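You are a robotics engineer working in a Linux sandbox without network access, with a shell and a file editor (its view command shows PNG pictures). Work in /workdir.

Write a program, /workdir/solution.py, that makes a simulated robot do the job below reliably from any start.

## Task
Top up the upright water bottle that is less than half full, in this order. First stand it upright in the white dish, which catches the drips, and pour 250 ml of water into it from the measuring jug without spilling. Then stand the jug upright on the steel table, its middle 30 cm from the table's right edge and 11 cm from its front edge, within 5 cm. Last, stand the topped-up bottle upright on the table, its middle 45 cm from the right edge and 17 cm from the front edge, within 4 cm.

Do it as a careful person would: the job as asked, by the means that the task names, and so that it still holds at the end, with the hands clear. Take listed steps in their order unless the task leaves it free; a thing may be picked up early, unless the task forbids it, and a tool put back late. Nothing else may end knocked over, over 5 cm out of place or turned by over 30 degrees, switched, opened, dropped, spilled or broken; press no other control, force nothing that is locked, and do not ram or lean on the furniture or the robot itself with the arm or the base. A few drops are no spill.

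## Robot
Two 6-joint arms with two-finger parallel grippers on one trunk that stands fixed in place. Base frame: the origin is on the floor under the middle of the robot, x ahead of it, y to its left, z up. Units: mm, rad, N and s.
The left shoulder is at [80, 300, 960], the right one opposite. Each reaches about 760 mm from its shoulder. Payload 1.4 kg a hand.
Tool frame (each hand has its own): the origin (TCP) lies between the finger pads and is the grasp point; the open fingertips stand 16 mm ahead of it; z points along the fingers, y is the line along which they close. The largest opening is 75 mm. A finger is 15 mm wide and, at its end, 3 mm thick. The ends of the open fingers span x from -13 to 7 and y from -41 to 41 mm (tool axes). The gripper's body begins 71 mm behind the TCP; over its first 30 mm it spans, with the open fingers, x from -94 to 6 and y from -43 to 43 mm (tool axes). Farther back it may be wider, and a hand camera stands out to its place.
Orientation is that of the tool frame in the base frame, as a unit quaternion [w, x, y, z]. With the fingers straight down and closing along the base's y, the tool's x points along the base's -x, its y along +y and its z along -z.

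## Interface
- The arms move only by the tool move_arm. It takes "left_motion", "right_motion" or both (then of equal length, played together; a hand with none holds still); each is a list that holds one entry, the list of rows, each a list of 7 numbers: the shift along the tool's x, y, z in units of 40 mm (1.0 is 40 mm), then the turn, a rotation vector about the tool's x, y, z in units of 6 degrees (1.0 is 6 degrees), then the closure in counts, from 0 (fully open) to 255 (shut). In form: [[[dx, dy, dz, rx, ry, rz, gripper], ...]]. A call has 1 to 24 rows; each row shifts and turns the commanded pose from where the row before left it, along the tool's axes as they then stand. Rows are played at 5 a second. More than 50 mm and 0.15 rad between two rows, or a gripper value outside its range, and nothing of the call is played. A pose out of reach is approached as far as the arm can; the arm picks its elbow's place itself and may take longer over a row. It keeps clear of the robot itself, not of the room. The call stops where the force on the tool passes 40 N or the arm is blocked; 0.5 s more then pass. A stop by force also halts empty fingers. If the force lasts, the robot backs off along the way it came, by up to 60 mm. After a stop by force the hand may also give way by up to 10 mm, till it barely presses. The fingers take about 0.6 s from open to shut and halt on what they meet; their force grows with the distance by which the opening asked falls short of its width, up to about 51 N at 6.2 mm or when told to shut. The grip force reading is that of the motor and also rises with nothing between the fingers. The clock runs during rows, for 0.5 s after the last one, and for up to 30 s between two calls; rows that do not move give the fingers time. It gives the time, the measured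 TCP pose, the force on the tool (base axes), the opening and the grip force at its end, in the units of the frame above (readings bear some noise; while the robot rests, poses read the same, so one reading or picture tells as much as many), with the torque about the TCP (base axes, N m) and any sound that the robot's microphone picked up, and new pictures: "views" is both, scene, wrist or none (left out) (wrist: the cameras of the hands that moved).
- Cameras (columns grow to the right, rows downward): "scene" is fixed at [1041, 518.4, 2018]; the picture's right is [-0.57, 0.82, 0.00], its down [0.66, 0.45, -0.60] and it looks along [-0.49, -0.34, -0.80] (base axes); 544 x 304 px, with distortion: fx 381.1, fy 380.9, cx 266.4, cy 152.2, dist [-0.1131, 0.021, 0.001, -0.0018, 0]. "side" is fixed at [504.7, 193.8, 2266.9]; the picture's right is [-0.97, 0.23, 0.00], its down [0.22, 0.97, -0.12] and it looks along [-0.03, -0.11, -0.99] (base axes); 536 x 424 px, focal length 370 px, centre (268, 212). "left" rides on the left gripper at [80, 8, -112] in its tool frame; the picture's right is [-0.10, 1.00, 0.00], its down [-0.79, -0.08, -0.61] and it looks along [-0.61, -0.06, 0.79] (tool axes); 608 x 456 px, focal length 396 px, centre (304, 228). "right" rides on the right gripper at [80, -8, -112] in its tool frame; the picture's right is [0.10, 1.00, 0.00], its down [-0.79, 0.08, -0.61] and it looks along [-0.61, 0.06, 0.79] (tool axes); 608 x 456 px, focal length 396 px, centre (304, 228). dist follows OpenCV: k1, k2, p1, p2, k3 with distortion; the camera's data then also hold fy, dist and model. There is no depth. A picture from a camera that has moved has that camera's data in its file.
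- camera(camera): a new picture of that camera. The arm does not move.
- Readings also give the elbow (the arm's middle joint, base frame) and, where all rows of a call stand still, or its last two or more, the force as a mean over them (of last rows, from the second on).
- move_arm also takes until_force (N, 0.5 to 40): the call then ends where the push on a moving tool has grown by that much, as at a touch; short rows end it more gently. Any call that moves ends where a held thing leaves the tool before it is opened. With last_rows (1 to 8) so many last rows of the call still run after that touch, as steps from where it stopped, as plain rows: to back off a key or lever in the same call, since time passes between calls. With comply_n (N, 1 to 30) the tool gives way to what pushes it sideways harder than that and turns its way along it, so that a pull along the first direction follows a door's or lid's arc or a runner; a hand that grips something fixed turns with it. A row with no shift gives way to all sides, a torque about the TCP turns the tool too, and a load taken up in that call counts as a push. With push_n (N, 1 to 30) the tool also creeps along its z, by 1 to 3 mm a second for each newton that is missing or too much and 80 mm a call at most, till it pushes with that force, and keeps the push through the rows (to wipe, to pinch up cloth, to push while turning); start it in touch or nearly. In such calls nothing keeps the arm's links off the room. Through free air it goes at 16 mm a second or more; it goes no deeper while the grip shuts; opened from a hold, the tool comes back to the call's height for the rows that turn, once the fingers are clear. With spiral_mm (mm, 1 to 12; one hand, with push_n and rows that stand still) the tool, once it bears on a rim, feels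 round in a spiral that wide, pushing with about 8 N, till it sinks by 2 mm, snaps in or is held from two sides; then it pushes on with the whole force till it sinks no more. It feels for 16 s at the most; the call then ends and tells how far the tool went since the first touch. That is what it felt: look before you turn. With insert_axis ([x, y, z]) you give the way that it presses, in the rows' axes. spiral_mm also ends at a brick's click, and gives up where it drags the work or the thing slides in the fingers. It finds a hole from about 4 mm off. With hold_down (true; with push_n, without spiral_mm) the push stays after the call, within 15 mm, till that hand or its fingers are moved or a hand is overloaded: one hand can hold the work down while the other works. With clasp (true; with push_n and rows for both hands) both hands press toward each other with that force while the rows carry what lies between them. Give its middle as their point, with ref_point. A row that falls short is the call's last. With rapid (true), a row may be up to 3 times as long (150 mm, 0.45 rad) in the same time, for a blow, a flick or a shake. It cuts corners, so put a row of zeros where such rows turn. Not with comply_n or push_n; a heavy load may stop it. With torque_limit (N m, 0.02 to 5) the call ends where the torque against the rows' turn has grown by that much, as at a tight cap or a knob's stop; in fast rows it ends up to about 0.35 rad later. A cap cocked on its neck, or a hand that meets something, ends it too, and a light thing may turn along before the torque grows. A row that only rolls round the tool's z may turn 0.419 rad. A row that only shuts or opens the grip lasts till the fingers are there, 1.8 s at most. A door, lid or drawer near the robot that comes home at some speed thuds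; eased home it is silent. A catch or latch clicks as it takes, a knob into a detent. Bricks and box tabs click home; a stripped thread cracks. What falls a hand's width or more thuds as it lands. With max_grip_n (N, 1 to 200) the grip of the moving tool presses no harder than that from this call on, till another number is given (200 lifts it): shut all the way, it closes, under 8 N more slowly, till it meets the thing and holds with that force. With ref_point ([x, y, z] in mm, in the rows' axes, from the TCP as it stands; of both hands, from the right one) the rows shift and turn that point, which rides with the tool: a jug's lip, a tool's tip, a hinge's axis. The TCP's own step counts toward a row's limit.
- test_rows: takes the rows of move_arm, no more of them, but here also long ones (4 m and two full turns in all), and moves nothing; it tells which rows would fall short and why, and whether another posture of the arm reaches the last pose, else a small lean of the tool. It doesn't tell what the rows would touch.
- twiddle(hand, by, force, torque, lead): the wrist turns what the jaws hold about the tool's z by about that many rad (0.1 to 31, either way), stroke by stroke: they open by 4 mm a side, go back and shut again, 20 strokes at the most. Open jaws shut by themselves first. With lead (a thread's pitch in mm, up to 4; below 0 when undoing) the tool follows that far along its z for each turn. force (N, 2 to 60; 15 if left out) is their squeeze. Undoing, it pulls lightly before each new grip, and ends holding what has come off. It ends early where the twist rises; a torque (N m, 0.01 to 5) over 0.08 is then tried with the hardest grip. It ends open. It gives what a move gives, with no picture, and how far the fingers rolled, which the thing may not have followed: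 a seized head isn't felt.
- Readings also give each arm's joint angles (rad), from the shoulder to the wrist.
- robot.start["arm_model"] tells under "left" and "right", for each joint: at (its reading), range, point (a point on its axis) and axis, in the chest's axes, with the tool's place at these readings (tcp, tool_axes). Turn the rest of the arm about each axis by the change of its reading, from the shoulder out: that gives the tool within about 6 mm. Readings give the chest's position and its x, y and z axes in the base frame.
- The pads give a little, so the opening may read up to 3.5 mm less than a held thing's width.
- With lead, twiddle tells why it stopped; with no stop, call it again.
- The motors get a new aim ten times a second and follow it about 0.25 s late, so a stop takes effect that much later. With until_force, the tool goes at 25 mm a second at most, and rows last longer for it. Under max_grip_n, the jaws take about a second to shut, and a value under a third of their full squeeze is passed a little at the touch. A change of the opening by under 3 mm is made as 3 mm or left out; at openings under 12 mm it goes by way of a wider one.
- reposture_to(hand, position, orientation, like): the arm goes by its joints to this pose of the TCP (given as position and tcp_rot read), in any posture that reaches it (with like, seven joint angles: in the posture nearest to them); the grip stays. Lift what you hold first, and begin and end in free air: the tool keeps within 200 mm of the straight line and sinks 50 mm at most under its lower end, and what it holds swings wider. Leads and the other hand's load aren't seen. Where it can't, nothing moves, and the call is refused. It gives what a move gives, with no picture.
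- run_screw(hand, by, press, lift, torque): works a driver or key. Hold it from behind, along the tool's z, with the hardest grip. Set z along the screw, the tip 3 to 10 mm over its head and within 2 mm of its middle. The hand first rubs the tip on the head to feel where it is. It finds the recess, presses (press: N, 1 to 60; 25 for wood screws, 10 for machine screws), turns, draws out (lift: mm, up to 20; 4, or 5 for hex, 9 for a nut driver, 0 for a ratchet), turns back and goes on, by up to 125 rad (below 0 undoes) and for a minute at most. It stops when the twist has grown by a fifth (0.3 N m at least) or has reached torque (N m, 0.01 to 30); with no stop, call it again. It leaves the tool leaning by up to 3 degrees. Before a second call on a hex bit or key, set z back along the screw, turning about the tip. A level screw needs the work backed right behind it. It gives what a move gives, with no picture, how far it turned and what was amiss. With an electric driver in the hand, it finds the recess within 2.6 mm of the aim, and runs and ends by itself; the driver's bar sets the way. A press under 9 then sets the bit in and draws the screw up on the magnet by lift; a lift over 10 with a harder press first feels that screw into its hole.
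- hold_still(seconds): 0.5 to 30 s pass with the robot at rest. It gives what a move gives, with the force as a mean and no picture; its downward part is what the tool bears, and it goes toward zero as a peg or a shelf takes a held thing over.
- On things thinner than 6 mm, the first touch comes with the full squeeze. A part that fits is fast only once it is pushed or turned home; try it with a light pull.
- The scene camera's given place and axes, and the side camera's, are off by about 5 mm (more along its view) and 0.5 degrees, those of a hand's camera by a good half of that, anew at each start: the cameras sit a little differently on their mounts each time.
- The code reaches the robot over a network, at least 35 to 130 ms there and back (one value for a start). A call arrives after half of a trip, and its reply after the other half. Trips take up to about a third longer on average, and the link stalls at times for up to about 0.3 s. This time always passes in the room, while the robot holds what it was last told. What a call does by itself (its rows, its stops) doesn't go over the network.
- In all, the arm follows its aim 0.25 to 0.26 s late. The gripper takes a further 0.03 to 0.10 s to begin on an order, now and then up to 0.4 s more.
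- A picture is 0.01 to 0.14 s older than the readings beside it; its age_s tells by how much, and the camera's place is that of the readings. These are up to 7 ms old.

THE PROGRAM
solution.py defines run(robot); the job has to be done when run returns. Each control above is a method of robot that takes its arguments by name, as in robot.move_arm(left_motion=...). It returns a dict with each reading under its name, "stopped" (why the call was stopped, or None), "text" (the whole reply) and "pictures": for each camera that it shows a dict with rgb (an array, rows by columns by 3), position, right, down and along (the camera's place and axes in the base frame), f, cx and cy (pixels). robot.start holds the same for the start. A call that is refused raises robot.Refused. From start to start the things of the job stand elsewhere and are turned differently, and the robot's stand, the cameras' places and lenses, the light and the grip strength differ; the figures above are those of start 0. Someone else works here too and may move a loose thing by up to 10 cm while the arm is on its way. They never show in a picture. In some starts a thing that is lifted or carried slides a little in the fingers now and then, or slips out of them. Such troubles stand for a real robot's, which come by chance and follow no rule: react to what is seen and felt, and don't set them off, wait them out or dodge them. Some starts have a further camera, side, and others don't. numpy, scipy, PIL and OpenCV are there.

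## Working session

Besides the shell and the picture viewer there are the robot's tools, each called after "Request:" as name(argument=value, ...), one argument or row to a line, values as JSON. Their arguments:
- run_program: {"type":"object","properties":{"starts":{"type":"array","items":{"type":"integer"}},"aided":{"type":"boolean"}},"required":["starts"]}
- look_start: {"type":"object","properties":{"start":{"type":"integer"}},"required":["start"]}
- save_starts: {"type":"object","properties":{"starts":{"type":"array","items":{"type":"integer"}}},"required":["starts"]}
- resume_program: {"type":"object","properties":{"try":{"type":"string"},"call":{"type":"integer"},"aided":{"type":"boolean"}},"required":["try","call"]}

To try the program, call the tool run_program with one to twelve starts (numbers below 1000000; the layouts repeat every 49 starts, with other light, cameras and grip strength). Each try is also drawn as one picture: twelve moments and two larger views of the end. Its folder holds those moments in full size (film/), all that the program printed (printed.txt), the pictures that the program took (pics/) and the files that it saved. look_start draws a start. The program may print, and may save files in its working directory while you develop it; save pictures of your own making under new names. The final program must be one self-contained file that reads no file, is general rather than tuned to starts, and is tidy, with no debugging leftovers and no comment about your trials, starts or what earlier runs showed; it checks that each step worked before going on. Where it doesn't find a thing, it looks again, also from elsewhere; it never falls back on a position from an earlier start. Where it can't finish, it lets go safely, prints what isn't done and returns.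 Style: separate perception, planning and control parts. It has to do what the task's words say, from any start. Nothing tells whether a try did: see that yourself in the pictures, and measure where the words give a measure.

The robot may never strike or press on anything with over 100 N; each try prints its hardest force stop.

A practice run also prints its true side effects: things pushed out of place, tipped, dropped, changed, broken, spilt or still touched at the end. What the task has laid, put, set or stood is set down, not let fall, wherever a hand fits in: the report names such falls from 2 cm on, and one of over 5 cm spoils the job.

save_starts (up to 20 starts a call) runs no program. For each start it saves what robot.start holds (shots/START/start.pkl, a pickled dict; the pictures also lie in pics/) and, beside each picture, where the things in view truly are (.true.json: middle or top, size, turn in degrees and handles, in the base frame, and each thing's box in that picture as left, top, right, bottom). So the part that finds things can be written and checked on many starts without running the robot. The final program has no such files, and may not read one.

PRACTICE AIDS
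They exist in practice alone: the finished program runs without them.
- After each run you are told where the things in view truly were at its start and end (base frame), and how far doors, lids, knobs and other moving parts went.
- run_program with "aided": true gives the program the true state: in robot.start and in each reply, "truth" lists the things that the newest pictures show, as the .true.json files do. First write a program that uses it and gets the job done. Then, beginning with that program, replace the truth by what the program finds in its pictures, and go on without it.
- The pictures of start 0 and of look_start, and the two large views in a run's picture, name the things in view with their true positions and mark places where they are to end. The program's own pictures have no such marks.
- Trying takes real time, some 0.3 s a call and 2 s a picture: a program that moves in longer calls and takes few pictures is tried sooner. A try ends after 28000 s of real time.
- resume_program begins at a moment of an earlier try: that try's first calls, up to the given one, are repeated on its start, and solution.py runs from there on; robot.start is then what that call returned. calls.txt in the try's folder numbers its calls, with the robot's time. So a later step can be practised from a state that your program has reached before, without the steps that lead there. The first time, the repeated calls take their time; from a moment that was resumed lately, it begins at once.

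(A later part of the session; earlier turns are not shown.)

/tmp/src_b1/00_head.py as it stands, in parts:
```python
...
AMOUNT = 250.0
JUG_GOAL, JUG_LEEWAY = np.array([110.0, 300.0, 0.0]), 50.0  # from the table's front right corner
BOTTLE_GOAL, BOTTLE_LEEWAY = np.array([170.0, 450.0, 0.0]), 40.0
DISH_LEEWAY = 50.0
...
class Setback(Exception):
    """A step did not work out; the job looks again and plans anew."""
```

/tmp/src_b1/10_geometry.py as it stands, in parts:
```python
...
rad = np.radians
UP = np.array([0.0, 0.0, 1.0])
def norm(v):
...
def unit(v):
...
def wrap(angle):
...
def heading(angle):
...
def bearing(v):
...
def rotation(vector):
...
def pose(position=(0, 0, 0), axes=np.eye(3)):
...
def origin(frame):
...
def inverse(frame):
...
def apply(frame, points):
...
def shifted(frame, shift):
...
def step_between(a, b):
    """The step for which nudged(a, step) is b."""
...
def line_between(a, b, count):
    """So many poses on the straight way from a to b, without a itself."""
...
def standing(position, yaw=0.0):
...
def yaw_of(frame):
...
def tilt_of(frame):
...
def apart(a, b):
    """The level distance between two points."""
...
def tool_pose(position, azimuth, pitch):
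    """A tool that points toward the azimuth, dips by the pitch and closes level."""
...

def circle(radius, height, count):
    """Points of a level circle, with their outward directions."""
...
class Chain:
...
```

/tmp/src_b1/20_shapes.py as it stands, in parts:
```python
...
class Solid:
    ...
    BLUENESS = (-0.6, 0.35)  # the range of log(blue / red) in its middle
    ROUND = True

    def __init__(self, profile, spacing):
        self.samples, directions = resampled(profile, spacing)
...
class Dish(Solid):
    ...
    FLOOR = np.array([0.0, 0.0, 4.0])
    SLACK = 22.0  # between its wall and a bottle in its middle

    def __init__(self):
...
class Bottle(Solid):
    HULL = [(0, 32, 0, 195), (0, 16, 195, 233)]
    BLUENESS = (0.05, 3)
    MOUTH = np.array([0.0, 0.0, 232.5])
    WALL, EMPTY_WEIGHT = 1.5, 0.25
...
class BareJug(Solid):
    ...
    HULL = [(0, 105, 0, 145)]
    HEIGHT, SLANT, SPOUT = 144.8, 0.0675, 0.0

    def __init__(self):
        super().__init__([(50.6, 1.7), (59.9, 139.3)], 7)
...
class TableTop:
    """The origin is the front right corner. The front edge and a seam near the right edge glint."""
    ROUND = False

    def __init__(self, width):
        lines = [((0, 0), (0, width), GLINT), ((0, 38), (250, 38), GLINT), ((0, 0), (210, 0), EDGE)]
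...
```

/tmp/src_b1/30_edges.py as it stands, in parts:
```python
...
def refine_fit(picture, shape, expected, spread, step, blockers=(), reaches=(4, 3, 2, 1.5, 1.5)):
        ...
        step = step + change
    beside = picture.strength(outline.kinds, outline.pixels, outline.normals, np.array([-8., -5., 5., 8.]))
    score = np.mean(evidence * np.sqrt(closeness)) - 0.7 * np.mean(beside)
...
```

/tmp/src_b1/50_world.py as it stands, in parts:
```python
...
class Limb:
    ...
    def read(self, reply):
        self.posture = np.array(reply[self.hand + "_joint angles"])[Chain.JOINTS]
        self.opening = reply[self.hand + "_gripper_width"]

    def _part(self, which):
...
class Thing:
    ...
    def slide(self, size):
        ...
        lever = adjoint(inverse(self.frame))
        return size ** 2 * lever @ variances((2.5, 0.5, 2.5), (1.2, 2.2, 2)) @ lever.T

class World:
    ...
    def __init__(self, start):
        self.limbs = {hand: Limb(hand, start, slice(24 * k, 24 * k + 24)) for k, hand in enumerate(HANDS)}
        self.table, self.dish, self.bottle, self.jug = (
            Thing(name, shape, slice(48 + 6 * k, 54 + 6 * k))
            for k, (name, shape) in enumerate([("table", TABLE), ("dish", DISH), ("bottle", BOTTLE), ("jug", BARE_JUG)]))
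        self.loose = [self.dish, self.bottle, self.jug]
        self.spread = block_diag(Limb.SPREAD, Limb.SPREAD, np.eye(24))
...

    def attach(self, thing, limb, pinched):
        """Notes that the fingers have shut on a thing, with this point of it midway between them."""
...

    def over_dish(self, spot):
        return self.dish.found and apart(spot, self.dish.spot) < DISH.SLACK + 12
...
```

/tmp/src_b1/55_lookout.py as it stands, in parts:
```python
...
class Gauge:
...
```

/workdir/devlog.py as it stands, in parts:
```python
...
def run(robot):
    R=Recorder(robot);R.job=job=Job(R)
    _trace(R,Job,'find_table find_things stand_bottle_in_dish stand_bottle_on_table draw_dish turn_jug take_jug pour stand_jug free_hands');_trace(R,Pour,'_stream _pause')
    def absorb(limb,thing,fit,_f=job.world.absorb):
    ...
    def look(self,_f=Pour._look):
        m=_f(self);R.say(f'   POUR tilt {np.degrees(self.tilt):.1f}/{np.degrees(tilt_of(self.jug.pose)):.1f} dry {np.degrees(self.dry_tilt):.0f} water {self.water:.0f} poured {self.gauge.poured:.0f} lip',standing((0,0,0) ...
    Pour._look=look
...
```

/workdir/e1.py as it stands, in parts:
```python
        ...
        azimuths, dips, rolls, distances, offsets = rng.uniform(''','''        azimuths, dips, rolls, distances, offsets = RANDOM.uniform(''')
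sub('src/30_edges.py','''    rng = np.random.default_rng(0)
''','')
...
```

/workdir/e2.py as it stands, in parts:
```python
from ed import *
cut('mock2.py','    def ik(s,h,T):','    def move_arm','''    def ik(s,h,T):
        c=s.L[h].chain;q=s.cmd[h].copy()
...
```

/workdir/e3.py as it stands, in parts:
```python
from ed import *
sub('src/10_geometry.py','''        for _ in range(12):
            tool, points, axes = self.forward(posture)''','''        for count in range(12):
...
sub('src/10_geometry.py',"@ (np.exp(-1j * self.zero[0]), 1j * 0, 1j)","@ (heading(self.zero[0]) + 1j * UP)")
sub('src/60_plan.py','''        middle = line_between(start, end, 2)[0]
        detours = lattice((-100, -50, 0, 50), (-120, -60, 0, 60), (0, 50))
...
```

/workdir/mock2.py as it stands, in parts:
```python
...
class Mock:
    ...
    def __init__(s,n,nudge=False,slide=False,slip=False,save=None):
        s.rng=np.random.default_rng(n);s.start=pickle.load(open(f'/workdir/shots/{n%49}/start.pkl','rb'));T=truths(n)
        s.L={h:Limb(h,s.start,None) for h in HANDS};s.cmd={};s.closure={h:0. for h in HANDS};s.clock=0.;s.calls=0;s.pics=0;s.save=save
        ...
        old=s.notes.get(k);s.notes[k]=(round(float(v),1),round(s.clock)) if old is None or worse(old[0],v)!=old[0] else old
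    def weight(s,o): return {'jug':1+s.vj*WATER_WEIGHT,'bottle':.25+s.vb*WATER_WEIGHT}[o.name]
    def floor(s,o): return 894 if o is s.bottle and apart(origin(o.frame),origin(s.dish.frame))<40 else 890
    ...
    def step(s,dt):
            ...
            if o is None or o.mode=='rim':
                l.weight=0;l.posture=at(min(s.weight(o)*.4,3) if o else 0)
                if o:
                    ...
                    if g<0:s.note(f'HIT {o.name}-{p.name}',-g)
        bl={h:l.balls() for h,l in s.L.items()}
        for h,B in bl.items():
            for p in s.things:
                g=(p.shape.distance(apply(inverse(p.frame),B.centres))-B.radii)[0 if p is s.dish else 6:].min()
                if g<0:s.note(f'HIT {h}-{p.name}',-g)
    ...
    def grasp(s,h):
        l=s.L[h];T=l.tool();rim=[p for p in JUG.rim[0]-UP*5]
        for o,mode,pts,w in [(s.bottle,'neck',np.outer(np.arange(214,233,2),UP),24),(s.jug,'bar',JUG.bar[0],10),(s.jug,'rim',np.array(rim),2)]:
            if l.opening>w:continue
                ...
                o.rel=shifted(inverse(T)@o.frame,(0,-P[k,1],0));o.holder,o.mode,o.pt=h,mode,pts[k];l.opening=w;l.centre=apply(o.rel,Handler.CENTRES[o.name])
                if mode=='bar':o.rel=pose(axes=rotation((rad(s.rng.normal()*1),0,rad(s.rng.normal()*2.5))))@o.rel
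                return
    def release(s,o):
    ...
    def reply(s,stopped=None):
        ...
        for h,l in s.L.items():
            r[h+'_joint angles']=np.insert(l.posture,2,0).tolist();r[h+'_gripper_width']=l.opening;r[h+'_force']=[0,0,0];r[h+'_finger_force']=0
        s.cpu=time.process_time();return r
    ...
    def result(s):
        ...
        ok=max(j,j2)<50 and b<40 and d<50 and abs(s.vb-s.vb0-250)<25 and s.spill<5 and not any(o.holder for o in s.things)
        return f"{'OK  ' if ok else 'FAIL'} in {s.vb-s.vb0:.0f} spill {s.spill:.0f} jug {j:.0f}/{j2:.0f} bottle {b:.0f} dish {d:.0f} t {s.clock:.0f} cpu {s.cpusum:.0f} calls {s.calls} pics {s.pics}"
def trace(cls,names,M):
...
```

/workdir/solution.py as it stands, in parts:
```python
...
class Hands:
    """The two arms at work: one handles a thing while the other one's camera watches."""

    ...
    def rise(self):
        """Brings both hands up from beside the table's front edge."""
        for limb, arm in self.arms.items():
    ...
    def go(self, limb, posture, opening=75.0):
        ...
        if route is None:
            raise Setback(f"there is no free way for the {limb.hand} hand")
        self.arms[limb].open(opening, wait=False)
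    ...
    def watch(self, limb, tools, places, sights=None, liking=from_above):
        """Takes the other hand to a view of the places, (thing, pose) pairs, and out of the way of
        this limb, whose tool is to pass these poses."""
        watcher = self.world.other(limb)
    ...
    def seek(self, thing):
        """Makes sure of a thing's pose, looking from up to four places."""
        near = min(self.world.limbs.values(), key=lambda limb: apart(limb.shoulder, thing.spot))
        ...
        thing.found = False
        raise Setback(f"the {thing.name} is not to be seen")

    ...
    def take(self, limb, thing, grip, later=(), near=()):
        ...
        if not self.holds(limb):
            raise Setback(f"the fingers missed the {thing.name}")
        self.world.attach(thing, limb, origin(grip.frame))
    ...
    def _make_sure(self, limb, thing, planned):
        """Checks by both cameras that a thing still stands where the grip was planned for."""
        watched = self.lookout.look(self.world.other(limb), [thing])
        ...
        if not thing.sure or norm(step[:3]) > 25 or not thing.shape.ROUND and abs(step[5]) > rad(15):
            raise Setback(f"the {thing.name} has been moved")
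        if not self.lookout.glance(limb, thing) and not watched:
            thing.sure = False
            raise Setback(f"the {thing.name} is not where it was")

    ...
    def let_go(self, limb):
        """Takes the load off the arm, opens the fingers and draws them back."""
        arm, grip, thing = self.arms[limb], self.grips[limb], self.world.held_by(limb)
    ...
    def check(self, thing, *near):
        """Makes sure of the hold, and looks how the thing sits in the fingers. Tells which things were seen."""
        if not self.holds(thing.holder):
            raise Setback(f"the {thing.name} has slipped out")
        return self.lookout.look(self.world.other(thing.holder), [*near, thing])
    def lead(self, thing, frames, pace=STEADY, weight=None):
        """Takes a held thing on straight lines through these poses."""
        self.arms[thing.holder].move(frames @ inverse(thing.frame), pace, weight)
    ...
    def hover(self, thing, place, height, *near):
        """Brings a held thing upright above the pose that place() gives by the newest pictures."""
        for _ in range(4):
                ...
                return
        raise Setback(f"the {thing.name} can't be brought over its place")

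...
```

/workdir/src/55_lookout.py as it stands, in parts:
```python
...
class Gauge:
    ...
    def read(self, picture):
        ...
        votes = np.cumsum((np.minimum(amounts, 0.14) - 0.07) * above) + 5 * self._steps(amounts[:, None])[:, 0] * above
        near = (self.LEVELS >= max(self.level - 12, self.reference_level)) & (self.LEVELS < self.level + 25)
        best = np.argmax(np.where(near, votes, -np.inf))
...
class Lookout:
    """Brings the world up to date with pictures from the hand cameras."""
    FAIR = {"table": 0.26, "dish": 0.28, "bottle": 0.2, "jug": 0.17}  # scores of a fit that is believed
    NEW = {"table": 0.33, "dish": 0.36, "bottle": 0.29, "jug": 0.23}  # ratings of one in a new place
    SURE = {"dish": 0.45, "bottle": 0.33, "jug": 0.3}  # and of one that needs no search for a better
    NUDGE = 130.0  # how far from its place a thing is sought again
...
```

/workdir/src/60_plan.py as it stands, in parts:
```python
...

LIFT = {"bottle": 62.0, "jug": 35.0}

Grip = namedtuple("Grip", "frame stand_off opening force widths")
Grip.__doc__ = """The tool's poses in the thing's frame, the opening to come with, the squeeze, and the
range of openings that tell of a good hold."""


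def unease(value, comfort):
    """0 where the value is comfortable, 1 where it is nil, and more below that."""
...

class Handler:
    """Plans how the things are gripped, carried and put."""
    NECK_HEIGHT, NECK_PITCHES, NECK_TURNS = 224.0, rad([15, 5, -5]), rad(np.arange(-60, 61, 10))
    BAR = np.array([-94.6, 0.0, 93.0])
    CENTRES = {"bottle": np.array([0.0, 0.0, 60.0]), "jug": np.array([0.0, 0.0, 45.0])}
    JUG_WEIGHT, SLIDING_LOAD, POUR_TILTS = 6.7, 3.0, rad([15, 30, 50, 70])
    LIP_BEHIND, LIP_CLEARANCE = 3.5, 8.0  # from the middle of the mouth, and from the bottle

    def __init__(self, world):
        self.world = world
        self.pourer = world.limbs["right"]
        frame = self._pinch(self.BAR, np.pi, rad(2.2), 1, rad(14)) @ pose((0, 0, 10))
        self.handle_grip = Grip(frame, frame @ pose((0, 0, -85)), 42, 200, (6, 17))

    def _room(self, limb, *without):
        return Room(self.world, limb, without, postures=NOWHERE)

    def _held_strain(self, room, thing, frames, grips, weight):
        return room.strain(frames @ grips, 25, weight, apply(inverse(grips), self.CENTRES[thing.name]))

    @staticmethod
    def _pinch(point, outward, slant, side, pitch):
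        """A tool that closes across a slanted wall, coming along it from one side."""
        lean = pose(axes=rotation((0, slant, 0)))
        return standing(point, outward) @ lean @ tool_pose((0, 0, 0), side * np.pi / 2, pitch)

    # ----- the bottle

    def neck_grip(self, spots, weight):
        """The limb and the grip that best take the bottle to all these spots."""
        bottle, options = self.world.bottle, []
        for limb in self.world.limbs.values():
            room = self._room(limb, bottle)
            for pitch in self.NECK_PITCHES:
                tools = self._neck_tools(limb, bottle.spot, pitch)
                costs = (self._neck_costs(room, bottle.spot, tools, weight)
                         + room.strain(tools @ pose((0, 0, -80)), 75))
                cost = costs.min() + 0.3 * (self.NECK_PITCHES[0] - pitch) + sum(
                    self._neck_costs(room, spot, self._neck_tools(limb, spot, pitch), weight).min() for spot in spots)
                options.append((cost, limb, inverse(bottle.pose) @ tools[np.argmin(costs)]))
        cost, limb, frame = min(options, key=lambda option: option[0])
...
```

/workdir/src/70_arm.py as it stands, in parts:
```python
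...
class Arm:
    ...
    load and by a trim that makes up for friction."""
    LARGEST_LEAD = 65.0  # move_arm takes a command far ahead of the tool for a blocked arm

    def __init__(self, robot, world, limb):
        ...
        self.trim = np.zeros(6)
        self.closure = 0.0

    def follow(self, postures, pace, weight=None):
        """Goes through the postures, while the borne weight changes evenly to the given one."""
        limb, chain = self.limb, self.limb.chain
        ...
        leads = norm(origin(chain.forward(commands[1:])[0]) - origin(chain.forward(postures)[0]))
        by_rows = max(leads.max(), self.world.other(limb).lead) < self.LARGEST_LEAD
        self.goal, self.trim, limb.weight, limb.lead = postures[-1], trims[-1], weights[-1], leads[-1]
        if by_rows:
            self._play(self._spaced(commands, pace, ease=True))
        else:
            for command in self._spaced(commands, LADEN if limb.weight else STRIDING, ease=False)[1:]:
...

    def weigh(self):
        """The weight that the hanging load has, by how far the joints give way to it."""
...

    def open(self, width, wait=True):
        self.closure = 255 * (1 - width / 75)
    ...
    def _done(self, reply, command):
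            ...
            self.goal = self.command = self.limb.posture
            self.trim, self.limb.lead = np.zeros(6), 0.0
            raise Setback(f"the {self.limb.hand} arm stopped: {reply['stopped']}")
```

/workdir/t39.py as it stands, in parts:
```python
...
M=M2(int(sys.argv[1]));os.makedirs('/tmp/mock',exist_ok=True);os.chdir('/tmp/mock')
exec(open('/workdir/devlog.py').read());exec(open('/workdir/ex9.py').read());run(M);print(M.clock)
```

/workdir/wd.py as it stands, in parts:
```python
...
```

```bash
cd /workdir && cat > /tmp/e.py <<'E'
import sys;sys.path.insert(0,'/workdir')
from ed import *
# shapes
sub('src/20_shapes.py',"""    ROUND = True

    def __init__(self, profile""","""    BESIDE = np.array([-8.0, -5.0, 5.0, 8.0])  # pixels outward of its contour, where no edge should be
    ROUND = True

    def __init__(self, profile""")
sub('src/20_shapes.py',"""    SLACK = 22.0  # between its wall and a bottle in its middle
""","""    RIM, SLANT = (57.0, 41.0), 0.2  # radius and height
    SLACK = 22.0  # between its wall and a bottle in its middle
""")
sub('src/20_shapes.py',"""    BLUENESS = (0.05, 3)
""","""    BLUENESS, BESIDE = (0.05, 3), np.array([5.0, 8.0])
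""")
sub('src/20_shapes.py',"""    HEIGHT, SLANT, SPOUT = 144.8, 0.0675, 0.0
""","""    HEIGHT, SLANT, SPOUT = 144.8, 0.0675, 0.0
    RIM = (58.0, HEIGHT - 2)
""")
sub('src/20_shapes.py',"""    ROUND = False

    def __init__(self, width)""","""    BESIDE, ROUND = Solid.BESIDE, False

    def __init__(self, width)""")
sub('src/30_edges.py',"np.array([-8., -5., 5., 8.]))","shape.BESIDE)")
# world
sub('src/50_world.py',"""        self.opening = reply[self.hand + "_gripper_width"]
""","""        self.opening, self.squeeze = reply[self.hand + "_gripper_width"], reply[self.hand + "_finger_force"]
""")
sub('src/50_world.py',"(1.2, 2.2, 2)","(0.6, 2.2, 2)")
cut('src/50_world.py',"    def attach(","    def over_dish",'''    def attach(self, thing, limb, seat):
        """Notes that the fingers have shut on a thing, and have turned and centred it as at the seat,
        which is a pose of the tool in the thing's frame."""
        tool = limb.tool()
        turn = bearing(tool[:3, 1]) - bearing((thing.pose @ seat)[:3, 1])
        frame = inverse(tool) @ standing(origin(tool), turn) @ shifted(thing.pose, -origin(tool))
        self.place(thing, shifted(frame, apply(frame, origin(seat)) * (0, -1, 0)), variances(0.5, 0.5), limb)
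        self.loosen(thing, thing.slide(1))

''')
sub('src/50_world.py',"""        self.table, self.dish, self.bottle, self.jug = (
            Thing(name, shape, slice(48 + 6 * k, 54 + 6 * k))
            for k, (name, shape) in enumerate([("table", TABLE), ("dish", DISH), ("bottle", BOTTLE), ("jug", BARE_JUG)]))
""","""        shapes = {"table": TABLE, "dish": DISH, "bottle": BOTTLE, "jug": BARE_JUG}
        self.table, self.dish, self.bottle, self.jug = (
            Thing(name, shapes[name], slice(48 + 6 * k, 54 + 6 * k)) for k, name in enumerate(shapes))
""")
# lookout
sub('src/55_lookout.py','"bottle": 0.2, "jug": 0.17}','"bottle": 0.17, "jug": 0.17}')
sub('src/55_lookout.py','"bottle": 0.29, "jug": 0.23}','"bottle": 0.28, "jug": 0.23}')
sub('src/55_lookout.py','"bottle": 0.33, "jug": 0.3}','"bottle": 0.34, "jug": 0.3}')
sub('src/55_lookout.py',"max(self.level - 12, self.reference_level)) & (self.LEVELS < self.level + 25)","max(self.level - 5, self.reference_level)) & (self.LEVELS <= self.level + 16)")
# plan
cut('src/60_plan.py','LIFT = {','def unease','''LIFT = {"bottle": 62.0, "jug": 35.0}

Grip = namedtuple("Grip", "frame seat stand_off opening force widths")
Grip.__doc__ = """The tool's poses in the thing's frame (to shut at, once shut, and to come from), the
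opening to come with, the squeeze, and the range of openings that tell of a good hold."""


''')
cut('src/60_plan.py','class Handler:',None,'''class Handler:
    """Plans how the things are gripped, slid, carried and put."""
    NECK_HEIGHT, NECK_PITCHES, NECK_TURNS = 224.0, rad([15, 5, -5]), rad(np.arange(-60, 61, 10))
    BAR, BAR_TURN = np.array([-94.6, 0.0, 93.0]), rad(-3.9)  # of the handle, and of the fingers that lie flat on it
    CENTRES = {"dish": np.zeros(3), "bottle": np.array([0.0, 0.0, 60.0]), "jug": np.array([0.0, 0.0, 45.0])}
    JUG_WEIGHT, SLIDING_LOAD, POUR_TILTS = 7.3, 1.5, rad([25, 45, 70])
    LIP_BEHIND, LIP_CLEARANCE = 3.5, 8.0  # from the middle of the mouth, and from the bottle

    def __init__(self, world):
        self.world = world
        self.pourer = world.limbs["right"]
        frame = self._pinch(self.BAR, np.pi + self.BAR_TURN, rad(2.2), 1, rad(14)) @ pose((0, 0, 7))
        self.handle_grip = Grip(frame, frame, frame @ pose((0, 0, -80)), 42, 200, (6, 17))

    def room(self, limb, *without):
        return Room(self.world, limb, without, postures=NOWHERE)

    def _held_strain(self, room, thing, frames, grips, weight):
        return room.strain(frames @ grips, 25, weight, apply(inverse(grips), self.CENTRES[thing.name]))

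    @staticmethod
    def _pinch(point, outward, slant, side, pitch):
        """A tool that closes across a slanted wall, coming along it from one side."""
        lean = pose(axes=rotation((0, slant, 0)))
        return standing(point, outward) @ lean @ tool_pose((0, 0, 0), side * np.pi / 2, pitch)

    def _rim_pinches(self, shape, angles, sides, pitches):
        radius, height = shape.RIM
        points = heading(angles) * radius + np.outer(height - 5 * np.tan(pitches), UP)
        return self._pinch(points, angles, shape.SLANT, sides, pitches) @ pose((0, 0, 4))

    # ----- the dish

    def dish_stroke(self, spot):
        """The limb, the pinch of the rim and the end pose that best slide the dish to a spot. A far rim
        is pinched askew; the dish swings into line then, and is turned back on its way."""
        dish, options = self.world.dish, []
        angles, sides, pitches, skews = combinations(
            rad(np.arange(0, 360, 15)), (-1, 1), rad([39, 48, 58]), rad([0, 14, 28]))
        seats = self._rim_pinches(DISH, angles, sides, pitches)
        grips = pose(origin(seats), rotation(np.outer(sides * skews, UP)) @ seats[:, :3, :3])
        stand_offs = shifted(grips @ pose((0, 0, -25)), UP * 30)
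        swung, end = dish.pose @ grips @ inverse(seats), pose(spot)
        tools = [dish.pose @ stand_offs, dish.pose @ grips, line_between(swung, end, 2)[:, 0] @ seats,
                 end @ seats, end @ seats @ inverse(grips) @ stand_offs]
        for limb in self.world.limbs.values():
            room = self.room(limb, dish)
            strains = np.max([room.strain(each, 42) for each in tools], 0)
            costs = strains + 0.8 * skews + 0.1 * (pitches < rad(45)) + unease(room.load_clearance(dish, swung), 12)
            best = np.argmin(costs)
            options.append((costs[best], strains[best], limb, best))
        _, strain, limb, best = min(options, key=lambda option: option[0])
        if strain > 2:
            raise Setback("the dish is out of reach")
        return limb, Grip(grips[best], seats[best], stand_offs[best], 42, 20, (1, 14)), end

    # ----- the bottle

    def neck_grip(self, spot, weight):
        """The limb and the grip that best take the bottle to this spot."""
        bottle, options = self.world.bottle, []
        for limb in self.world.limbs.values():
            room = self.room(limb, bottle)
            for pitch in self.NECK_PITCHES:
                tools = self._neck_tools(limb, bottle.spot, pitch)
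                costs = self._neck_costs(room, bottle.spot, tools, weight)
                later = self._neck_costs(room, spot, self._neck_tools(limb, spot, pitch), weight)
                options.append((costs.min() + later.min() + 0.3 * (self.NECK_PITCHES[0] - pitch), limb,
                                inverse(bottle.pose) @ tools[np.argmin(costs)]))
        cost, limb, frame = min(options, key=lambda option: option[0])
        if cost > 8:
            raise Setback("the bottle or its place is out of reach")
        return limb, Grip(frame, frame, frame @ pose((0, 0, -80)), 75, 25, (18, 36))

    def _neck_tools(self, limb, spot, pitch):
        return tool_pose(spot + UP * self.NECK_HEIGHT, bearing(spot - limb.shoulder) + self.NECK_TURNS, pitch)

    def _neck_costs(self, room, spot, tools, weight):
        centres = apply(inverse(tools), spot + self.CENTRES["bottle"])
        azimuths = wrap(bearing(tools[:, :3, 2]) - bearing(spot - room.limb.shoulder))
        return (room.strain(tools, 75, weight, centres) + room.strain(tools @ pose((0, 0, -80)), 75)
                + 0.3 * room.strain(shifted(tools, UP * LIFT["bottle"]), 25, weight, centres) + 0.2 * azimuths ** 2)

    def bottle_pose(self, spot):
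        """The held bottle's upright pose at a spot, turned to suit the limb."""
        bottle = self.world.bottle
        limb, grip = bottle.holder, inverse(bottle.frame)
        frames = standing(spot, bearing(spot - limb.shoulder) + self.NECK_TURNS - bearing(grip[:3, 2]))
        return frames[np.argmin(self._neck_costs(self.room(limb, bottle), spot, frames @ grip, limb.weight))]

    # ----- the jug

    def handle_strain(self, frames):
        """How hard it is to lift the jug by its handle at these poses."""
        room, grip, jug = self.room(self.pourer, self.world.jug), self.handle_grip, self.world.jug
        return np.maximum.reduce([
            room.strain(frames @ grip.stand_off, grip.opening), room.strain(frames @ grip.frame, grip.opening),
            self._held_strain(room, jug, shifted(frames, UP * LIFT["jug"]), grip.frame, self.JUG_WEIGHT)])

    def jug_stroke(self):
        """A pinch of the rim, and the path on which it slides the jug so that the handle can be taken."""
        jug = self.world.jug
        room = self.room(self.pourer, jug)
        angles, sides, pitches = combinations(rad(np.r_[-135:-30:15, 45:150:15]), (-1, 1), rad([15, 25, 40, 55]))
        grips = self._rim_pinches(JUG, angles, sides, pitches)
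        strains = np.maximum(room.strain(jug.pose @ grips, 42), room.strain(jug.pose @ shifted(grips, UP * 55), 42))
        strains += 0.4 * (pitches < rad(20))
        usable = np.argsort(strains)[:np.clip((strains < 0.7).sum(), 1, 36)]
        grips, strains = grips[usable], strains[usable]

        paths, costs = self._jug_paths(room)
        totals = costs[:, None] + strains + 3 * self._held_strain(room, jug, paths[:, -1:], grips, self.SLIDING_LOAD)
        best = np.unravel_index(np.argsort(totals, None)[:80], totals.shape)
        paths, grips = paths[best[0]], grips[best[1]]
        tools = paths @ grips[:, None]
        strains = np.maximum(room.strain(tools, 10).max(1), room.strain(shifted(tools[:, -1], UP * 55), 42))
        pick = np.argmin(totals[best] + 3 * strains)
        if strains[pick] > 1 or norm(step_between(jug.pose, paths[pick, -1])) < 0.1:
            raise Setback("the jug can't be turned to the hand")
        return Grip(grips[pick], grips[pick], shifted(grips[pick], UP * 55), 42, 200, (1, 14)), paths[pick]

    def _jug_paths(self, room):
        """Ways to slide and turn the standing jug, and how ill each brings its handle to the hand."""
        jug = self.world.jug
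        toward = unit((self.pourer.shoulder - jug.spot) * (1, 1, 0))
        shifts = np.r_[np.outer((0, 40, 80), toward), [(0, -50, 0), (0, 50, 0), (50, 0, 0)]]
        picks, turns = combinations(np.arange(len(shifts)), rad(np.arange(-150, 151, 15)))
        shares = np.array([0.25, 0.5, 0.75, 1])
        paths = standing(jug.spot + shifts[picks, None] * shares[:, None], yaw_of(jug.pose) + np.outer(turns, shares))
        ends = paths[:, -1]
        left = self.handle_strain(ends)
        askew = np.abs(wrap(yaw_of(ends) - bearing(origin(ends) - self.pourer.shoulder) - np.pi / 2))
        edge = origin(ends)[:, 0] - self.world.table.spot[0]
        return paths, (2 * np.minimum(left, 1) + askew * np.where(left > 0.5, 1, 0.15) + norm(shifts[picks]) / 200
                       + 0.05 * np.abs(turns) + 2 * unease(room.load_clearance(jug, paths).min(1), 15)
                       + 2 * unease(edge - min(40, edge[0] - 25), 25))

    def jug_pose(self):
        """The pose at the jug's goal that suits the arm and leaves room for the bottle."""
        world, jug = self.world, self.world.jug
        goal = world.table.spot + JUG_GOAL
        xs, ys, turns = combinations((-25, 0, 25), (-30, -15, 0, 15), rad(np.arange(45, 150, 15)))
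        frames = standing(goal + np.c_[xs, ys, 0 * xs], bearing(goal - self.pourer.shoulder) + turns)
        frames = frames @ pose(-JUG.MIDDLE)
        room = Room(world, self.pourer, [jug], [(world.bottle, pose(world.table.spot + BOTTLE_GOAL))], NOWHERE)
        costs = (self.handle_strain(frames) + unease(room.load_clearance(jug, frames), 45) + np.hypot(xs, ys) / 60
                 + 0.1 * np.abs(turns - np.pi / 2))
        return frames[np.argmin(costs)]

    @classmethod
    def pouring_pose(cls, mouth, azimuth, tilt, back=0.0):
        """The jug with its lip over the mouth (or so far back), as low as is safely clear of the bottle."""
        turn = rotation((0, tilt, 0))
        wall = (resampled(JUG.FRONT, 2)[0] - JUG.LIP) @ turn.T - (cls.LIP_BEHIND, 0, 0)
        radii, heights = BOTTLE.samples.T
        under = np.abs(wall[:, :1]) < radii + cls.LIP_CLEARANCE / 2
        rise = np.where(under, heights - BOTTLE.MOUTH[2] - wall[:, 2:], 0).max() + cls.LIP_CLEARANCE
        lip = mouth - (cls.LIP_BEHIND + back) * heading(azimuth) + rise * UP
        return standing(lip, azimuth) @ pose(axes=turn) @ pose(-JUG.LIP)

    def pouring_azimuth(self, spot):
        """The direction in which the spout best points at a bottle on this spot, and the strain of that."""
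        turns = rad(np.arange(45, 101, 11))
        azimuths, room = bearing(spot - self.pourer.shoulder) + turns, self.room(self.pourer, *self.world.loose)
        strains = np.max([
            self._held_strain(room, self.world.jug, self.pouring_pose(spot + BOTTLE.MOUTH, azimuths, tilt),
                              self.handle_grip.frame, self.JUG_WEIGHT - 2.5 * tilt) for tilt in self.POUR_TILTS], 0)
        best = np.argmin(strains + 0.1 * np.abs(turns - rad(78)))
        return azimuths[best], strains[best]

    # ----- what is carried

    def carry_route(self, thing, start, end):
        """Poses that take a held thing from start to end, by a detour where that is easier."""
        limb = thing.holder
        room, grip = Room(self.world, limb), inverse(thing.frame)
        if apart(origin(start), origin(end)) < 40:
            return end[None]
        middle = line_between(start, end, 2)[0]
        detours = lattice((-100, -50, 0, 50), (-120, -60, 0, 60), (0, 50))
        vias = shifted(middle, detours)
        paths = np.concatenate([line_between(start, vias, 5), line_between(vias, end, 5)], 1)
        gaps = room.load_clearance(thing, paths)
        strains = self._held_strain(room, thing, paths, grip, limb.weight)
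        best = np.argmin((unease(gaps, 20) + strains).sum(1) + norm(detours) / 100)
        if gaps[best].min() < min(0, gaps[best, 0], gaps[best, -1]) - 3:
            raise Setback(f"there is no free way for the {thing.name}")
        return paths[best]


class Layout:
    """Plans where the dish stands for pouring and at the end, and where the bottle has room beside it.
    The dish is moved only where that is needed, and ends within its leeway."""
    TOUCHING = 93.0  # between the middles of the dish and the bottle
    BOTHER = 0.3  # the cost of moving the dish, which grows each time

    def __init__(self, world, handler):
        self.world, self.handler = world, handler
        self.drawn, self.moves = np.zeros(3), 0  # how far the robot itself has moved the dish, and how often

    def dish_spot(self, pouring, bottle_stays):
        """Where the dish should stand next, or None if it is best left where it is."""
        world, dish = self.world, self.world.dish
        spots = dish.spot + disc(160, 4)
        if bottle_stays:
            costs = self._home_costs(spots) + self._gap_costs(spots, world.bottle.spot[None])[:, 0]
        else:
            costs = self._end_costs(spots, world.table.spot + BOTTLE_GOAL + disc(BOTTLE_LEEWAY, 4)).min(1)
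        if pouring:
            costs += self._pouring_costs(spots)
        room = self.handler.room(self.handler.pourer, dish)
        gaps = np.min([room.distance(dish.spot + share * (spots - dish.spot) + UP * 35, table=False)
                       for share in (0.35, 0.7, 1)], 0) - 61
        costs[1:] += (self.BOTHER * 1.5 ** self.moves + apart(spots, dish.spot) / 1000 + unease(gaps, 12)
                      + self._standing_costs(spots, world.limbs.values(), 700)
                      + unease(apart(spots, world.table.spot + JUG_GOAL) - 90, 70))[1:]
        best = np.argmin(costs)
        return spots[best] * (1, 1, 0) + UP * TABLE_HEIGHT if best else None

    def bottle_spot(self):
        """The bottle's best spot at its goal; a free one nearby for as long as the dish is in the way."""
        world, bottle = self.world, self.world.bottle
        spots = world.table.spot + BOTTLE_GOAL + disc(130, 3)
        room = self.handler.room(self.handler.pourer, bottle, world.dish)
        limbs = [bottle.holder] if bottle.holder else world.limbs.values()
        costs = (self._end_costs(world.dish.spot[None], spots)[0] + self._standing_costs(spots, limbs, 730)
                 + 2 * unease(room.distance(spots + UP * 100, table=False) - 32, 25))
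        return spots[np.argmin(costs)]

    def _standing_costs(self, spots, limbs, reach):
        """For spots near the table's edge or near the end of the limbs' reach."""
        distances = np.min([apart(spots, limb.shoulder) for limb in limbs], 0)
        return unease(reach - distances, 50) + 2 * unease(spots[:, 0] - self.world.table.spot[0] - 40, 25)

    def _pouring_costs(self, spots):
        shoulder, dish = self.handler.pourer.shoulder, self.world.dish.spot + DISH.FLOOR
        ways, toward = np.arange(160, -41, -10), unit((shoulder - dish) * (1, 1, 0))
        strains = [self.handler.pouring_azimuth(dish + way * toward)[1] for way in ways]
        return 2 * np.interp(apart(spots, shoulder), apart(dish, shoulder) - ways, strains)

    def _home_costs(self, dishes):
        off = apart(dishes, self.world.dish.spot - self.drawn)
        return np.minimum(2 * unease(DISH_LEEWAY - off, 16), 3 + off / 100) + off / 1000

    def _gap_costs(self, dishes, bottles):
        return 3 * unease(pair_distances(dishes[:, :2], bottles[:, :2]) - self.TOUCHING, 16)

    def _end_costs(self, dishes, bottles):
        """How ill the job ends if the bottle is put on each spot while the dish stands on each. The dish
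        may be moved back after that."""
        ends = self.world.dish.spot - self.drawn + disc(DISH_LEEWAY, 4)
        back = self.BOTHER + (self._home_costs(ends)[:, None] + self._gap_costs(ends, bottles)).min(0)
        off = apart(bottles, self.world.table.spot + BOTTLE_GOAL)
        return (np.minimum(2.5 * unease(BOTTLE_LEEWAY - off, 22), 5) + off / 200 + self._gap_costs(dishes, bottles)
                + np.minimum(self._home_costs(dishes)[:, None], back))
''')
sub('src/10_geometry.py','def circle(','''def disc(radius, spacing):
    """The points of a level grid within a circle, the middle first."""
    steps = spacing * np.arange(-(radius // spacing), radius // spacing + 1)
    points = lattice(steps, steps)
    return points[np.argsort(norm(points))[:(norm(points) < radius).sum()]]


def circle(''')
# arm
sub('src/70_arm.py',"LARGEST_LEAD = 65.0","LARGEST_LEAD = 38.0")
sub('src/70_arm.py',"""        self.closure = 0.0

""","""        self.closure = 0.0
        self.adrift = False  # after a stop, the robot's own command is not known

""")
cut('src/70_arm.py',"    def weigh(self)","    def open(","")
sub('src/70_arm.py',"""        by_rows = max(leads.max(), self.world.other(limb).lead) < self.LARGEST_LEAD
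""","""        by_rows = max(leads.max(), self.world.other(limb).lead) < self.LARGEST_LEAD
        if self.adrift:
            self.adrift = False
            self._reposture(self.command)
""")
sub('src/70_arm.py',"self.trim, self.limb.lead = np.zeros(6), 0.0","self.trim, self.limb.lead, self.adrift = np.zeros(6), 0.0, True")
E
python3 /tmp/e.py
cat > src/80_skills.py <<'E'
# ======================================================================================
# Control: looking, taking, carrying and putting down
# ======================================================================================

class Hands:
    """The two arms at work: one handles a thing while the other one's camera watches."""
    LEAST_SQUEEZE = 8.0

    def __init__(self, robot, world):
        self.world = world
        self.lookout, self.scout, self.handler = Lookout(robot, world), Scout(world), Handler(world)
        self.arms = {limb: Arm(robot, world, limb) for limb in world.limbs.values()}
        self.grips = {}  # of the limbs whose fingers are at a thing
        self.sources = {}  # the poses from which the things in the air were lifted

    # ----- empty hands

    def rise(self):
        """Brings both hands up from beside the table's front edge."""
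        for limb, arm in self.arms.items():
            tool = limb.chain.forward(limb.posture)[0]
            raised = pose(origin(tool) + (-20, 0, 200), rotation((0, -0.6, 0)) @ tool[:3, :3])
            arm.travel(limb.chain.solve(line_between(tool, raised, 6))[0])

    def go(self, limb, posture, opening=75.0):
        if norm(posture - limb.posture) < 0.02:
            return
        route = self.scout.route(Room(self.world, limb), limb.posture, posture, opening)
        if route is None:
            raise Setback(f"there is no free way for the {limb.hand} hand")
        self.arms[limb].open(opening, wait=False)
        self.arms[limb].travel(route)

    def view(self, limb, sights, liking=from_above, shunned=()):
        self.go(limb, self.scout.view(Room(self.world, limb), sights, liking, shunned))

    def watch(self, limb, tools, places, sights=None, liking=from_above, shunned=()):
        """Takes the other hand to a view of the places, (thing, pose) pairs, and out of the way of
        this limb, whose tool is to pass these poses."""
        watcher = self.world.other(limb)
        room = Room(self.world, watcher, places=places, postures=np.r_[[limb.posture], limb.solve(np.array(tools))[0]])
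        sights = sights or [apply(frame, thing.shape.skin) for thing, frame in places]
        self.go(watcher, self.scout.view(room, sights, liking, shunned))

    def seek(self, thing):
        """Makes sure of a thing's pose, looking from up to four places."""
        near = min(self.world.limbs.values(), key=lambda limb: apart(limb.shoulder, thing.spot))
        shunned = [] if thing.first_eye is None else [thing.first_eye]
        for limb in (near, self.world.other(near)) * 2:
            self.view(limb, [apply(thing.pose, thing.shape.skin)], shunned=shunned)
            self.lookout.look(limb, self.world.loose)
            if thing.sure:
                return
            shunned.append(origin(limb.camera()))
        thing.found = False
        raise Setback(f"the {thing.name} is not to be seen")

    # ----- taking and letting go

    def take(self, limb, thing, grip, later=(), near=()):
        """Grips a thing and tells where it stood. It is to pass the later poses; the near things are
        kept in view as well."""
        arm, planned = self.arms[limb], thing.pose
        self.watch(limb, [planned @ grip.stand_off] + [frame @ grip.seat for frame in (planned, *later)],
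                   [(thing, frame) for frame in (planned, *later)] + [(other, other.pose) for other in near])
        self.go(limb, limb.solve(thing.pose @ grip.stand_off)[0], grip.opening)
        self._make_sure(limb, thing, planned)
        self.grips[limb] = grip
        arm.take_up(0.7)
        arm.open(grip.opening, wait=False)
        arm.move(thing.pose @ np.array([grip.stand_off, grip.frame]), STEADY)
        self._make_sure(limb, thing, planned)
        arm.take_up(0.7)
        arm.move(thing.pose @ grip.frame, GENTLE)
        arm.settle(3)
        arm.shut(grip.force)
        if not self.holds(limb):
            thing.sure = False
            raise Setback(f"the fingers missed the {thing.name}")
        stood = thing.spot
        self.world.attach(thing, limb, grip.seat)
        limb.centre = apply(thing.frame, Handler.CENTRES[thing.name])
        return stood

    def _make_sure(self, limb, thing, planned):
        """Checks by both cameras that a thing still stands where the grip was planned for."""
        watched = self.lookout.look(self.world.other(limb), [thing])
        step = step_between(planned, thing.pose)
        if not thing.sure or norm(step[:3]) > 25 or not thing.shape.ROUND and abs(step[5]) > rad(15):
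            raise Setback(f"the {thing.name} has been moved")
        if not self.lookout.glance(limb, thing) and not watched:
            thing.sure = False
            raise Setback(f"the {thing.name} is not where it was")

    def holds(self, limb):
        narrowest, widest = self.grips[limb].widths
        return narrowest <= limb.opening <= widest and limb.squeeze > self.LEAST_SQUEEZE

    def let_go(self, limb):
        """Takes the load off the arm, opens the fingers and draws them back."""
        arm, grip, thing = self.arms[limb], self.grips[limb], self.world.held_by(limb)
        if limb.weight:
            arm.follow(arm.goal[None], STEADY, 0.0)
        if thing:
            self.world.stand(thing, thing.spot, yaw_of(thing.pose), 8)
            self.sources.pop(thing, None)
        arm.open(grip.opening)
        del self.grips[limb]
        arm.move(limb.tool(arm.goal) @ inverse(grip.frame) @ grip.stand_off, STEADY)

    # ----- held things

    def lift(self, thing, weight, over=None):
        """Takes up a thing's weight, of which a guess is given, and raises it; over a spot, if one is given."""
        arm, frame = self.arms[thing.holder], standing(thing.spot, yaw_of(thing.pose))
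        self.sources[thing] = frame = shifted(frame, 0 if over is None else (over - thing.spot) * (1, 1, 0))
        arm.follow(arm.goal[None], STEADY, weight)
        self.lead(thing, shifted(frame, np.outer((10, LIFT[thing.name]), UP)))
        arm.settle(10, origin(thing.frame), rounds=2)
        self.world.loosen(thing, thing.slide(1))
        self.check(thing)

    def check(self, thing, *near):
        """Makes sure of the hold, and looks how the thing sits in the fingers. Tells which things were seen."""
        if not self.holds(thing.holder):
            raise Setback(f"the {thing.name} has slipped out")
        return self.lookout.look(self.world.other(thing.holder), [*near, thing])

    def confirm(self, thing, frame, *near):
        """Like check, but looks from other places till the thing, which is to go to this pose, and the
        near ones are all seen."""
        limb, shunned, missed = thing.holder, [], {thing, *near}
        for count in range(4):
            if count:
                shunned.append(origin(self.world.other(limb).camera()))
                places = [(thing, frame)] + [(each, each.pose) for each in (thing, *near)]
                self.watch(limb, [frame @ inverse(thing.frame), frame @ self.grips[limb].stand_off], places,
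                           shunned=shunned)
            missed -= {each for each in self.check(thing, *near) if each.sure}
            if not missed:
                return
        for each in near:
            each.sure = False
        raise Setback(f"the {missed.pop().name} is not to be seen")

    def lead(self, thing, frames, pace=STEADY, weight=None):
        """Takes a held thing on straight lines through these poses."""
        self.arms[thing.holder].move(frames @ inverse(thing.frame), pace, weight)

    def carry(self, thing, frame):
        limb = thing.holder
        self.lead(thing, self.handler.carry_route(thing, limb.tool(self.arms[limb].goal) @ thing.frame, frame))
        self.arms[limb].settle(5, origin(thing.frame), rounds=2)

    def hover(self, thing, place, *near):
        """Brings a held thing upright above the pose that place() gives by the newest pictures."""
        for _ in range(4):
            self.carry(thing, shifted(place(), UP * LIFT[thing.name]))
            self.confirm(thing, place(), *near)
            if apart(thing.spot, origin(place())) < 8 and tilt_of(thing.pose) < rad(3.5):
                return
        raise Setback(f"the {thing.name} can't be brought over its place")

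    def put(self, thing, frame):
        """Sets a held thing down from above and lets go of it, unless it comes to rest too high."""
        limb, arm, weight = thing.holder, self.arms[thing.holder], thing.holder.weight
        if norm(thing.spot - origin(frame)) > 18:
            self.lead(thing, shifted(frame, UP * 10))
        self.lead(thing, frame, GENTLE)
        arm.follow(arm.goal[None], STEADY, 0.0)
        if thing.spot[2] - origin(frame)[2] > 20 and self.holds(limb):
            self.lead(thing, shifted(frame, UP * LIFT[thing.name]), weight=weight)
            raise Setback(f"something is under the {thing.name}")
        self.let_go(limb)

    def free(self, limb):
        """Puts what the limb has lifted back where it was, and clears the hand."""
        arm, thing = self.arms[limb], self.world.held_by(limb)
        if thing in self.sources and limb.weight and self.holds(limb):
            frame = self.sources[thing]
            if apart(thing.spot, origin(frame)) > 10:
                raised = shifted(frame, UP * LIFT[thing.name])
                self.lead(thing, shifted(thing.pose, UP * max(origin(raised)[2] - thing.spot[2], 0)))
                self.carry(thing, raised)
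            self.put(thing, frame)
        elif limb in self.grips:
            arm.follow(limb.posture[None], STEADY, 0.0)
            self.let_go(limb)


E
cat > src/85_pour.py <<'E'
# ======================================================================================
# Control: pouring
# ======================================================================================

class Pour:
    """Tilts the lifted jug about its lip, which the watching camera keeps over the bottle's mouth,
    until the level in the bottle has risen by the amount."""
    FLOW, LEAST_FLOW = 13.0, 4.0  # ml for each s
    BEAT, AFTERFLOW = 1.1, 0.6  # the time of one step and one picture, and for which a stream runs on
    LARGEST_RELEASE, SHORTFALL = 25.0, 10.0
    TILTS = rad([28, 45, 65])  # at first, midway and near the end
    BACK = 35.0  # of the lip from the mouth, before and after

    def __init__(self, hands):
        self.hands, self.world, self.lookout, self.gauge = hands, hands.world, hands.lookout, hands.lookout.gauge
        self.jug, self.bottle = self.world.jug, self.world.bottle
        self.limb = self.jug.holder
        self.arm, self.watcher = hands.arms[self.limb], self.world.other(self.limb)
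        self.azimuth = hands.handler.pouring_azimuth(self.bottle.spot)[0]
        self.tilt = self.dry_tilt = self.TILTS[0]  # up to the latter no water runs
        self.poured_before = self.gauge.poured
        self.water = None  # what the jug held before any was poured, known once it runs
        self.usual_score, self.blind_looks = 0.0, 0

    def run(self):
        self._approach()
        try:
            for _ in range(3):
                self._stream()
                self._pause()
                if self.gauge.poured > AMOUNT - self.SHORTFALL:
                    break
        finally:
            if self.hands.holds(self.limb):
                self._aim(self.tilt - rad(8))
                self._aim(self.tilt, self.BACK)

    def _pose(self, tilt, back=0.0):
        return Handler.pouring_pose(apply(self.bottle.pose, BOTTLE.MOUTH), self.azimuth, tilt, back)

    def _approach(self):
        """Brings the jug near, and finds how it lies to the bottle from ahead and then from the side."""
        self._watch(rad(5), line_between(self.jug.pose, self._pose(self.tilt, self.BACK), 3))
        self._check_bottle()
        self.limb.centre = self._centre()
        self.hands.carry(self.jug, self._pose(self.tilt, self.BACK))
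        self._check_bottle()
        shunned = []
        for _ in range(3):
            self._watch(rad(60), shunned=shunned)
            if self.jug in self._check_bottle():
                break
            shunned.append(origin(self.watcher.camera()))
        else:
            raise Setback("the jug's lip is not to be seen")
        self._aim(self.tilt)
        self.gauge.start(self.lookout.picture(self.watcher), inverse(self.watcher.camera()) @ self.bottle.pose)

    def _watch(self, angle, way=(), shunned=()):
        """Takes the watcher to a view from this angle off the spout's direction."""
        def liking(eyes):
            sights = eyes - apply(self.bottle.pose, BOTTLE.MOUTH)
            return 1.5 * wrap(bearing(sights) - self.azimuth - angle) ** 2 + ((sights[:, 2] - 60) / 120) ** 2

        first, middle, last = (self._pose(tilt) for tilt in self.TILTS)
        frames = [self.jug.pose, *way, first, last]
        bottle = apply(self.bottle.pose, np.concatenate([circle(30, height, 5)[0] for height in (60, 120, 180, 233)]))
        sights = [bottle, bottle, apply(first, JUG.rim[0]), apply(middle, JUG.skin), apply(last, JUG.rim[0])]
        self.hands.watch(self.limb, [frame @ inverse(self.jug.frame) for frame in frames],
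                         [(self.jug, frame) for frame in frames], sights, liking, shunned)

    def _check_bottle(self):
        before = self.bottle.spot
        seen = self.hands.check(self.jug, self.bottle)
        if self.bottle not in seen or apart(before, self.bottle.spot) > 20:
            self.bottle.sure = self.world.dish.sure = False
            raise Setback("the bottle is not where it was")
        return seen

    def _stream(self):
        """Tilts on, and more slowly toward the end, till the water on its way makes up the amount."""
        record = [(self.world.clock - self.BEAT, self.gauge.poured)]
        for _ in range(80):
            miss = self._look()
            record = record[-2:] + [(self.world.clock, self.gauge.poured)]
            flow = max(record[-1][1] - record[0][1], 0) / (record[-1][0] - record[0][0])
            missing = AMOUNT - self.gauge.poured
            if missing < flow * self.AFTERFLOW + 2:
                return
            self._check_water()
            wanted = np.clip(missing / 5, self.LEAST_FLOW, self.FLOW)
            release = np.clip(wanted * self.BEAT + 0.9 * (wanted - flow), 0, self.LARGEST_RELEASE)
            tilt = max(JUG.brimming_tilt(JUG.capacity(self.tilt) - release), min(self.tilt + rad(4), self.dry_tilt))
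            self._aim(tilt if miss < 5 or tilt <= self.dry_tilt else self.tilt)
        raise Setback("the pouring takes too long")

    def _check_water(self):
        """Makes sure that what leaves the jug arrives in the bottle."""
        accounted = JUG.capacity(self.tilt) + self.gauge.poured
        if self.water is None and self.gauge.poured > self.poured_before + 30:
            self.water = accounted
        if accounted < (self.water - 80 if self.water else AMOUNT - 20) or self.tilt > rad(88):
            raise Setback("the level in the bottle doesn't rise")

    def _pause(self):
        """Ends the stream, lets the last drops fall and reads the calm level."""
        self.dry_tilt = self.tilt - rad(3)
        self._aim(self.tilt - rad(7))
        for _ in range(2):
            self._aim(self.tilt)
            self._look()

    def _look(self):
        """Follows the bottle, the jug and the level. Gives how far the lip is off its place."""
        lookout, watcher = self.lookout, self.watcher
        if not self.hands.holds(self.limb):
            raise Setback("the jug has slipped out")
        picture = lookout.picture(watcher)
        if not lookout.track(watcher, picture, self.bottle, tries=0):
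            self._check_bottle()
        score = lookout.track(watcher, picture, self.jug, tries=0, least=0.8 * self.usual_score)
        seen = score or lookout.locate(watcher, picture, self.jug)
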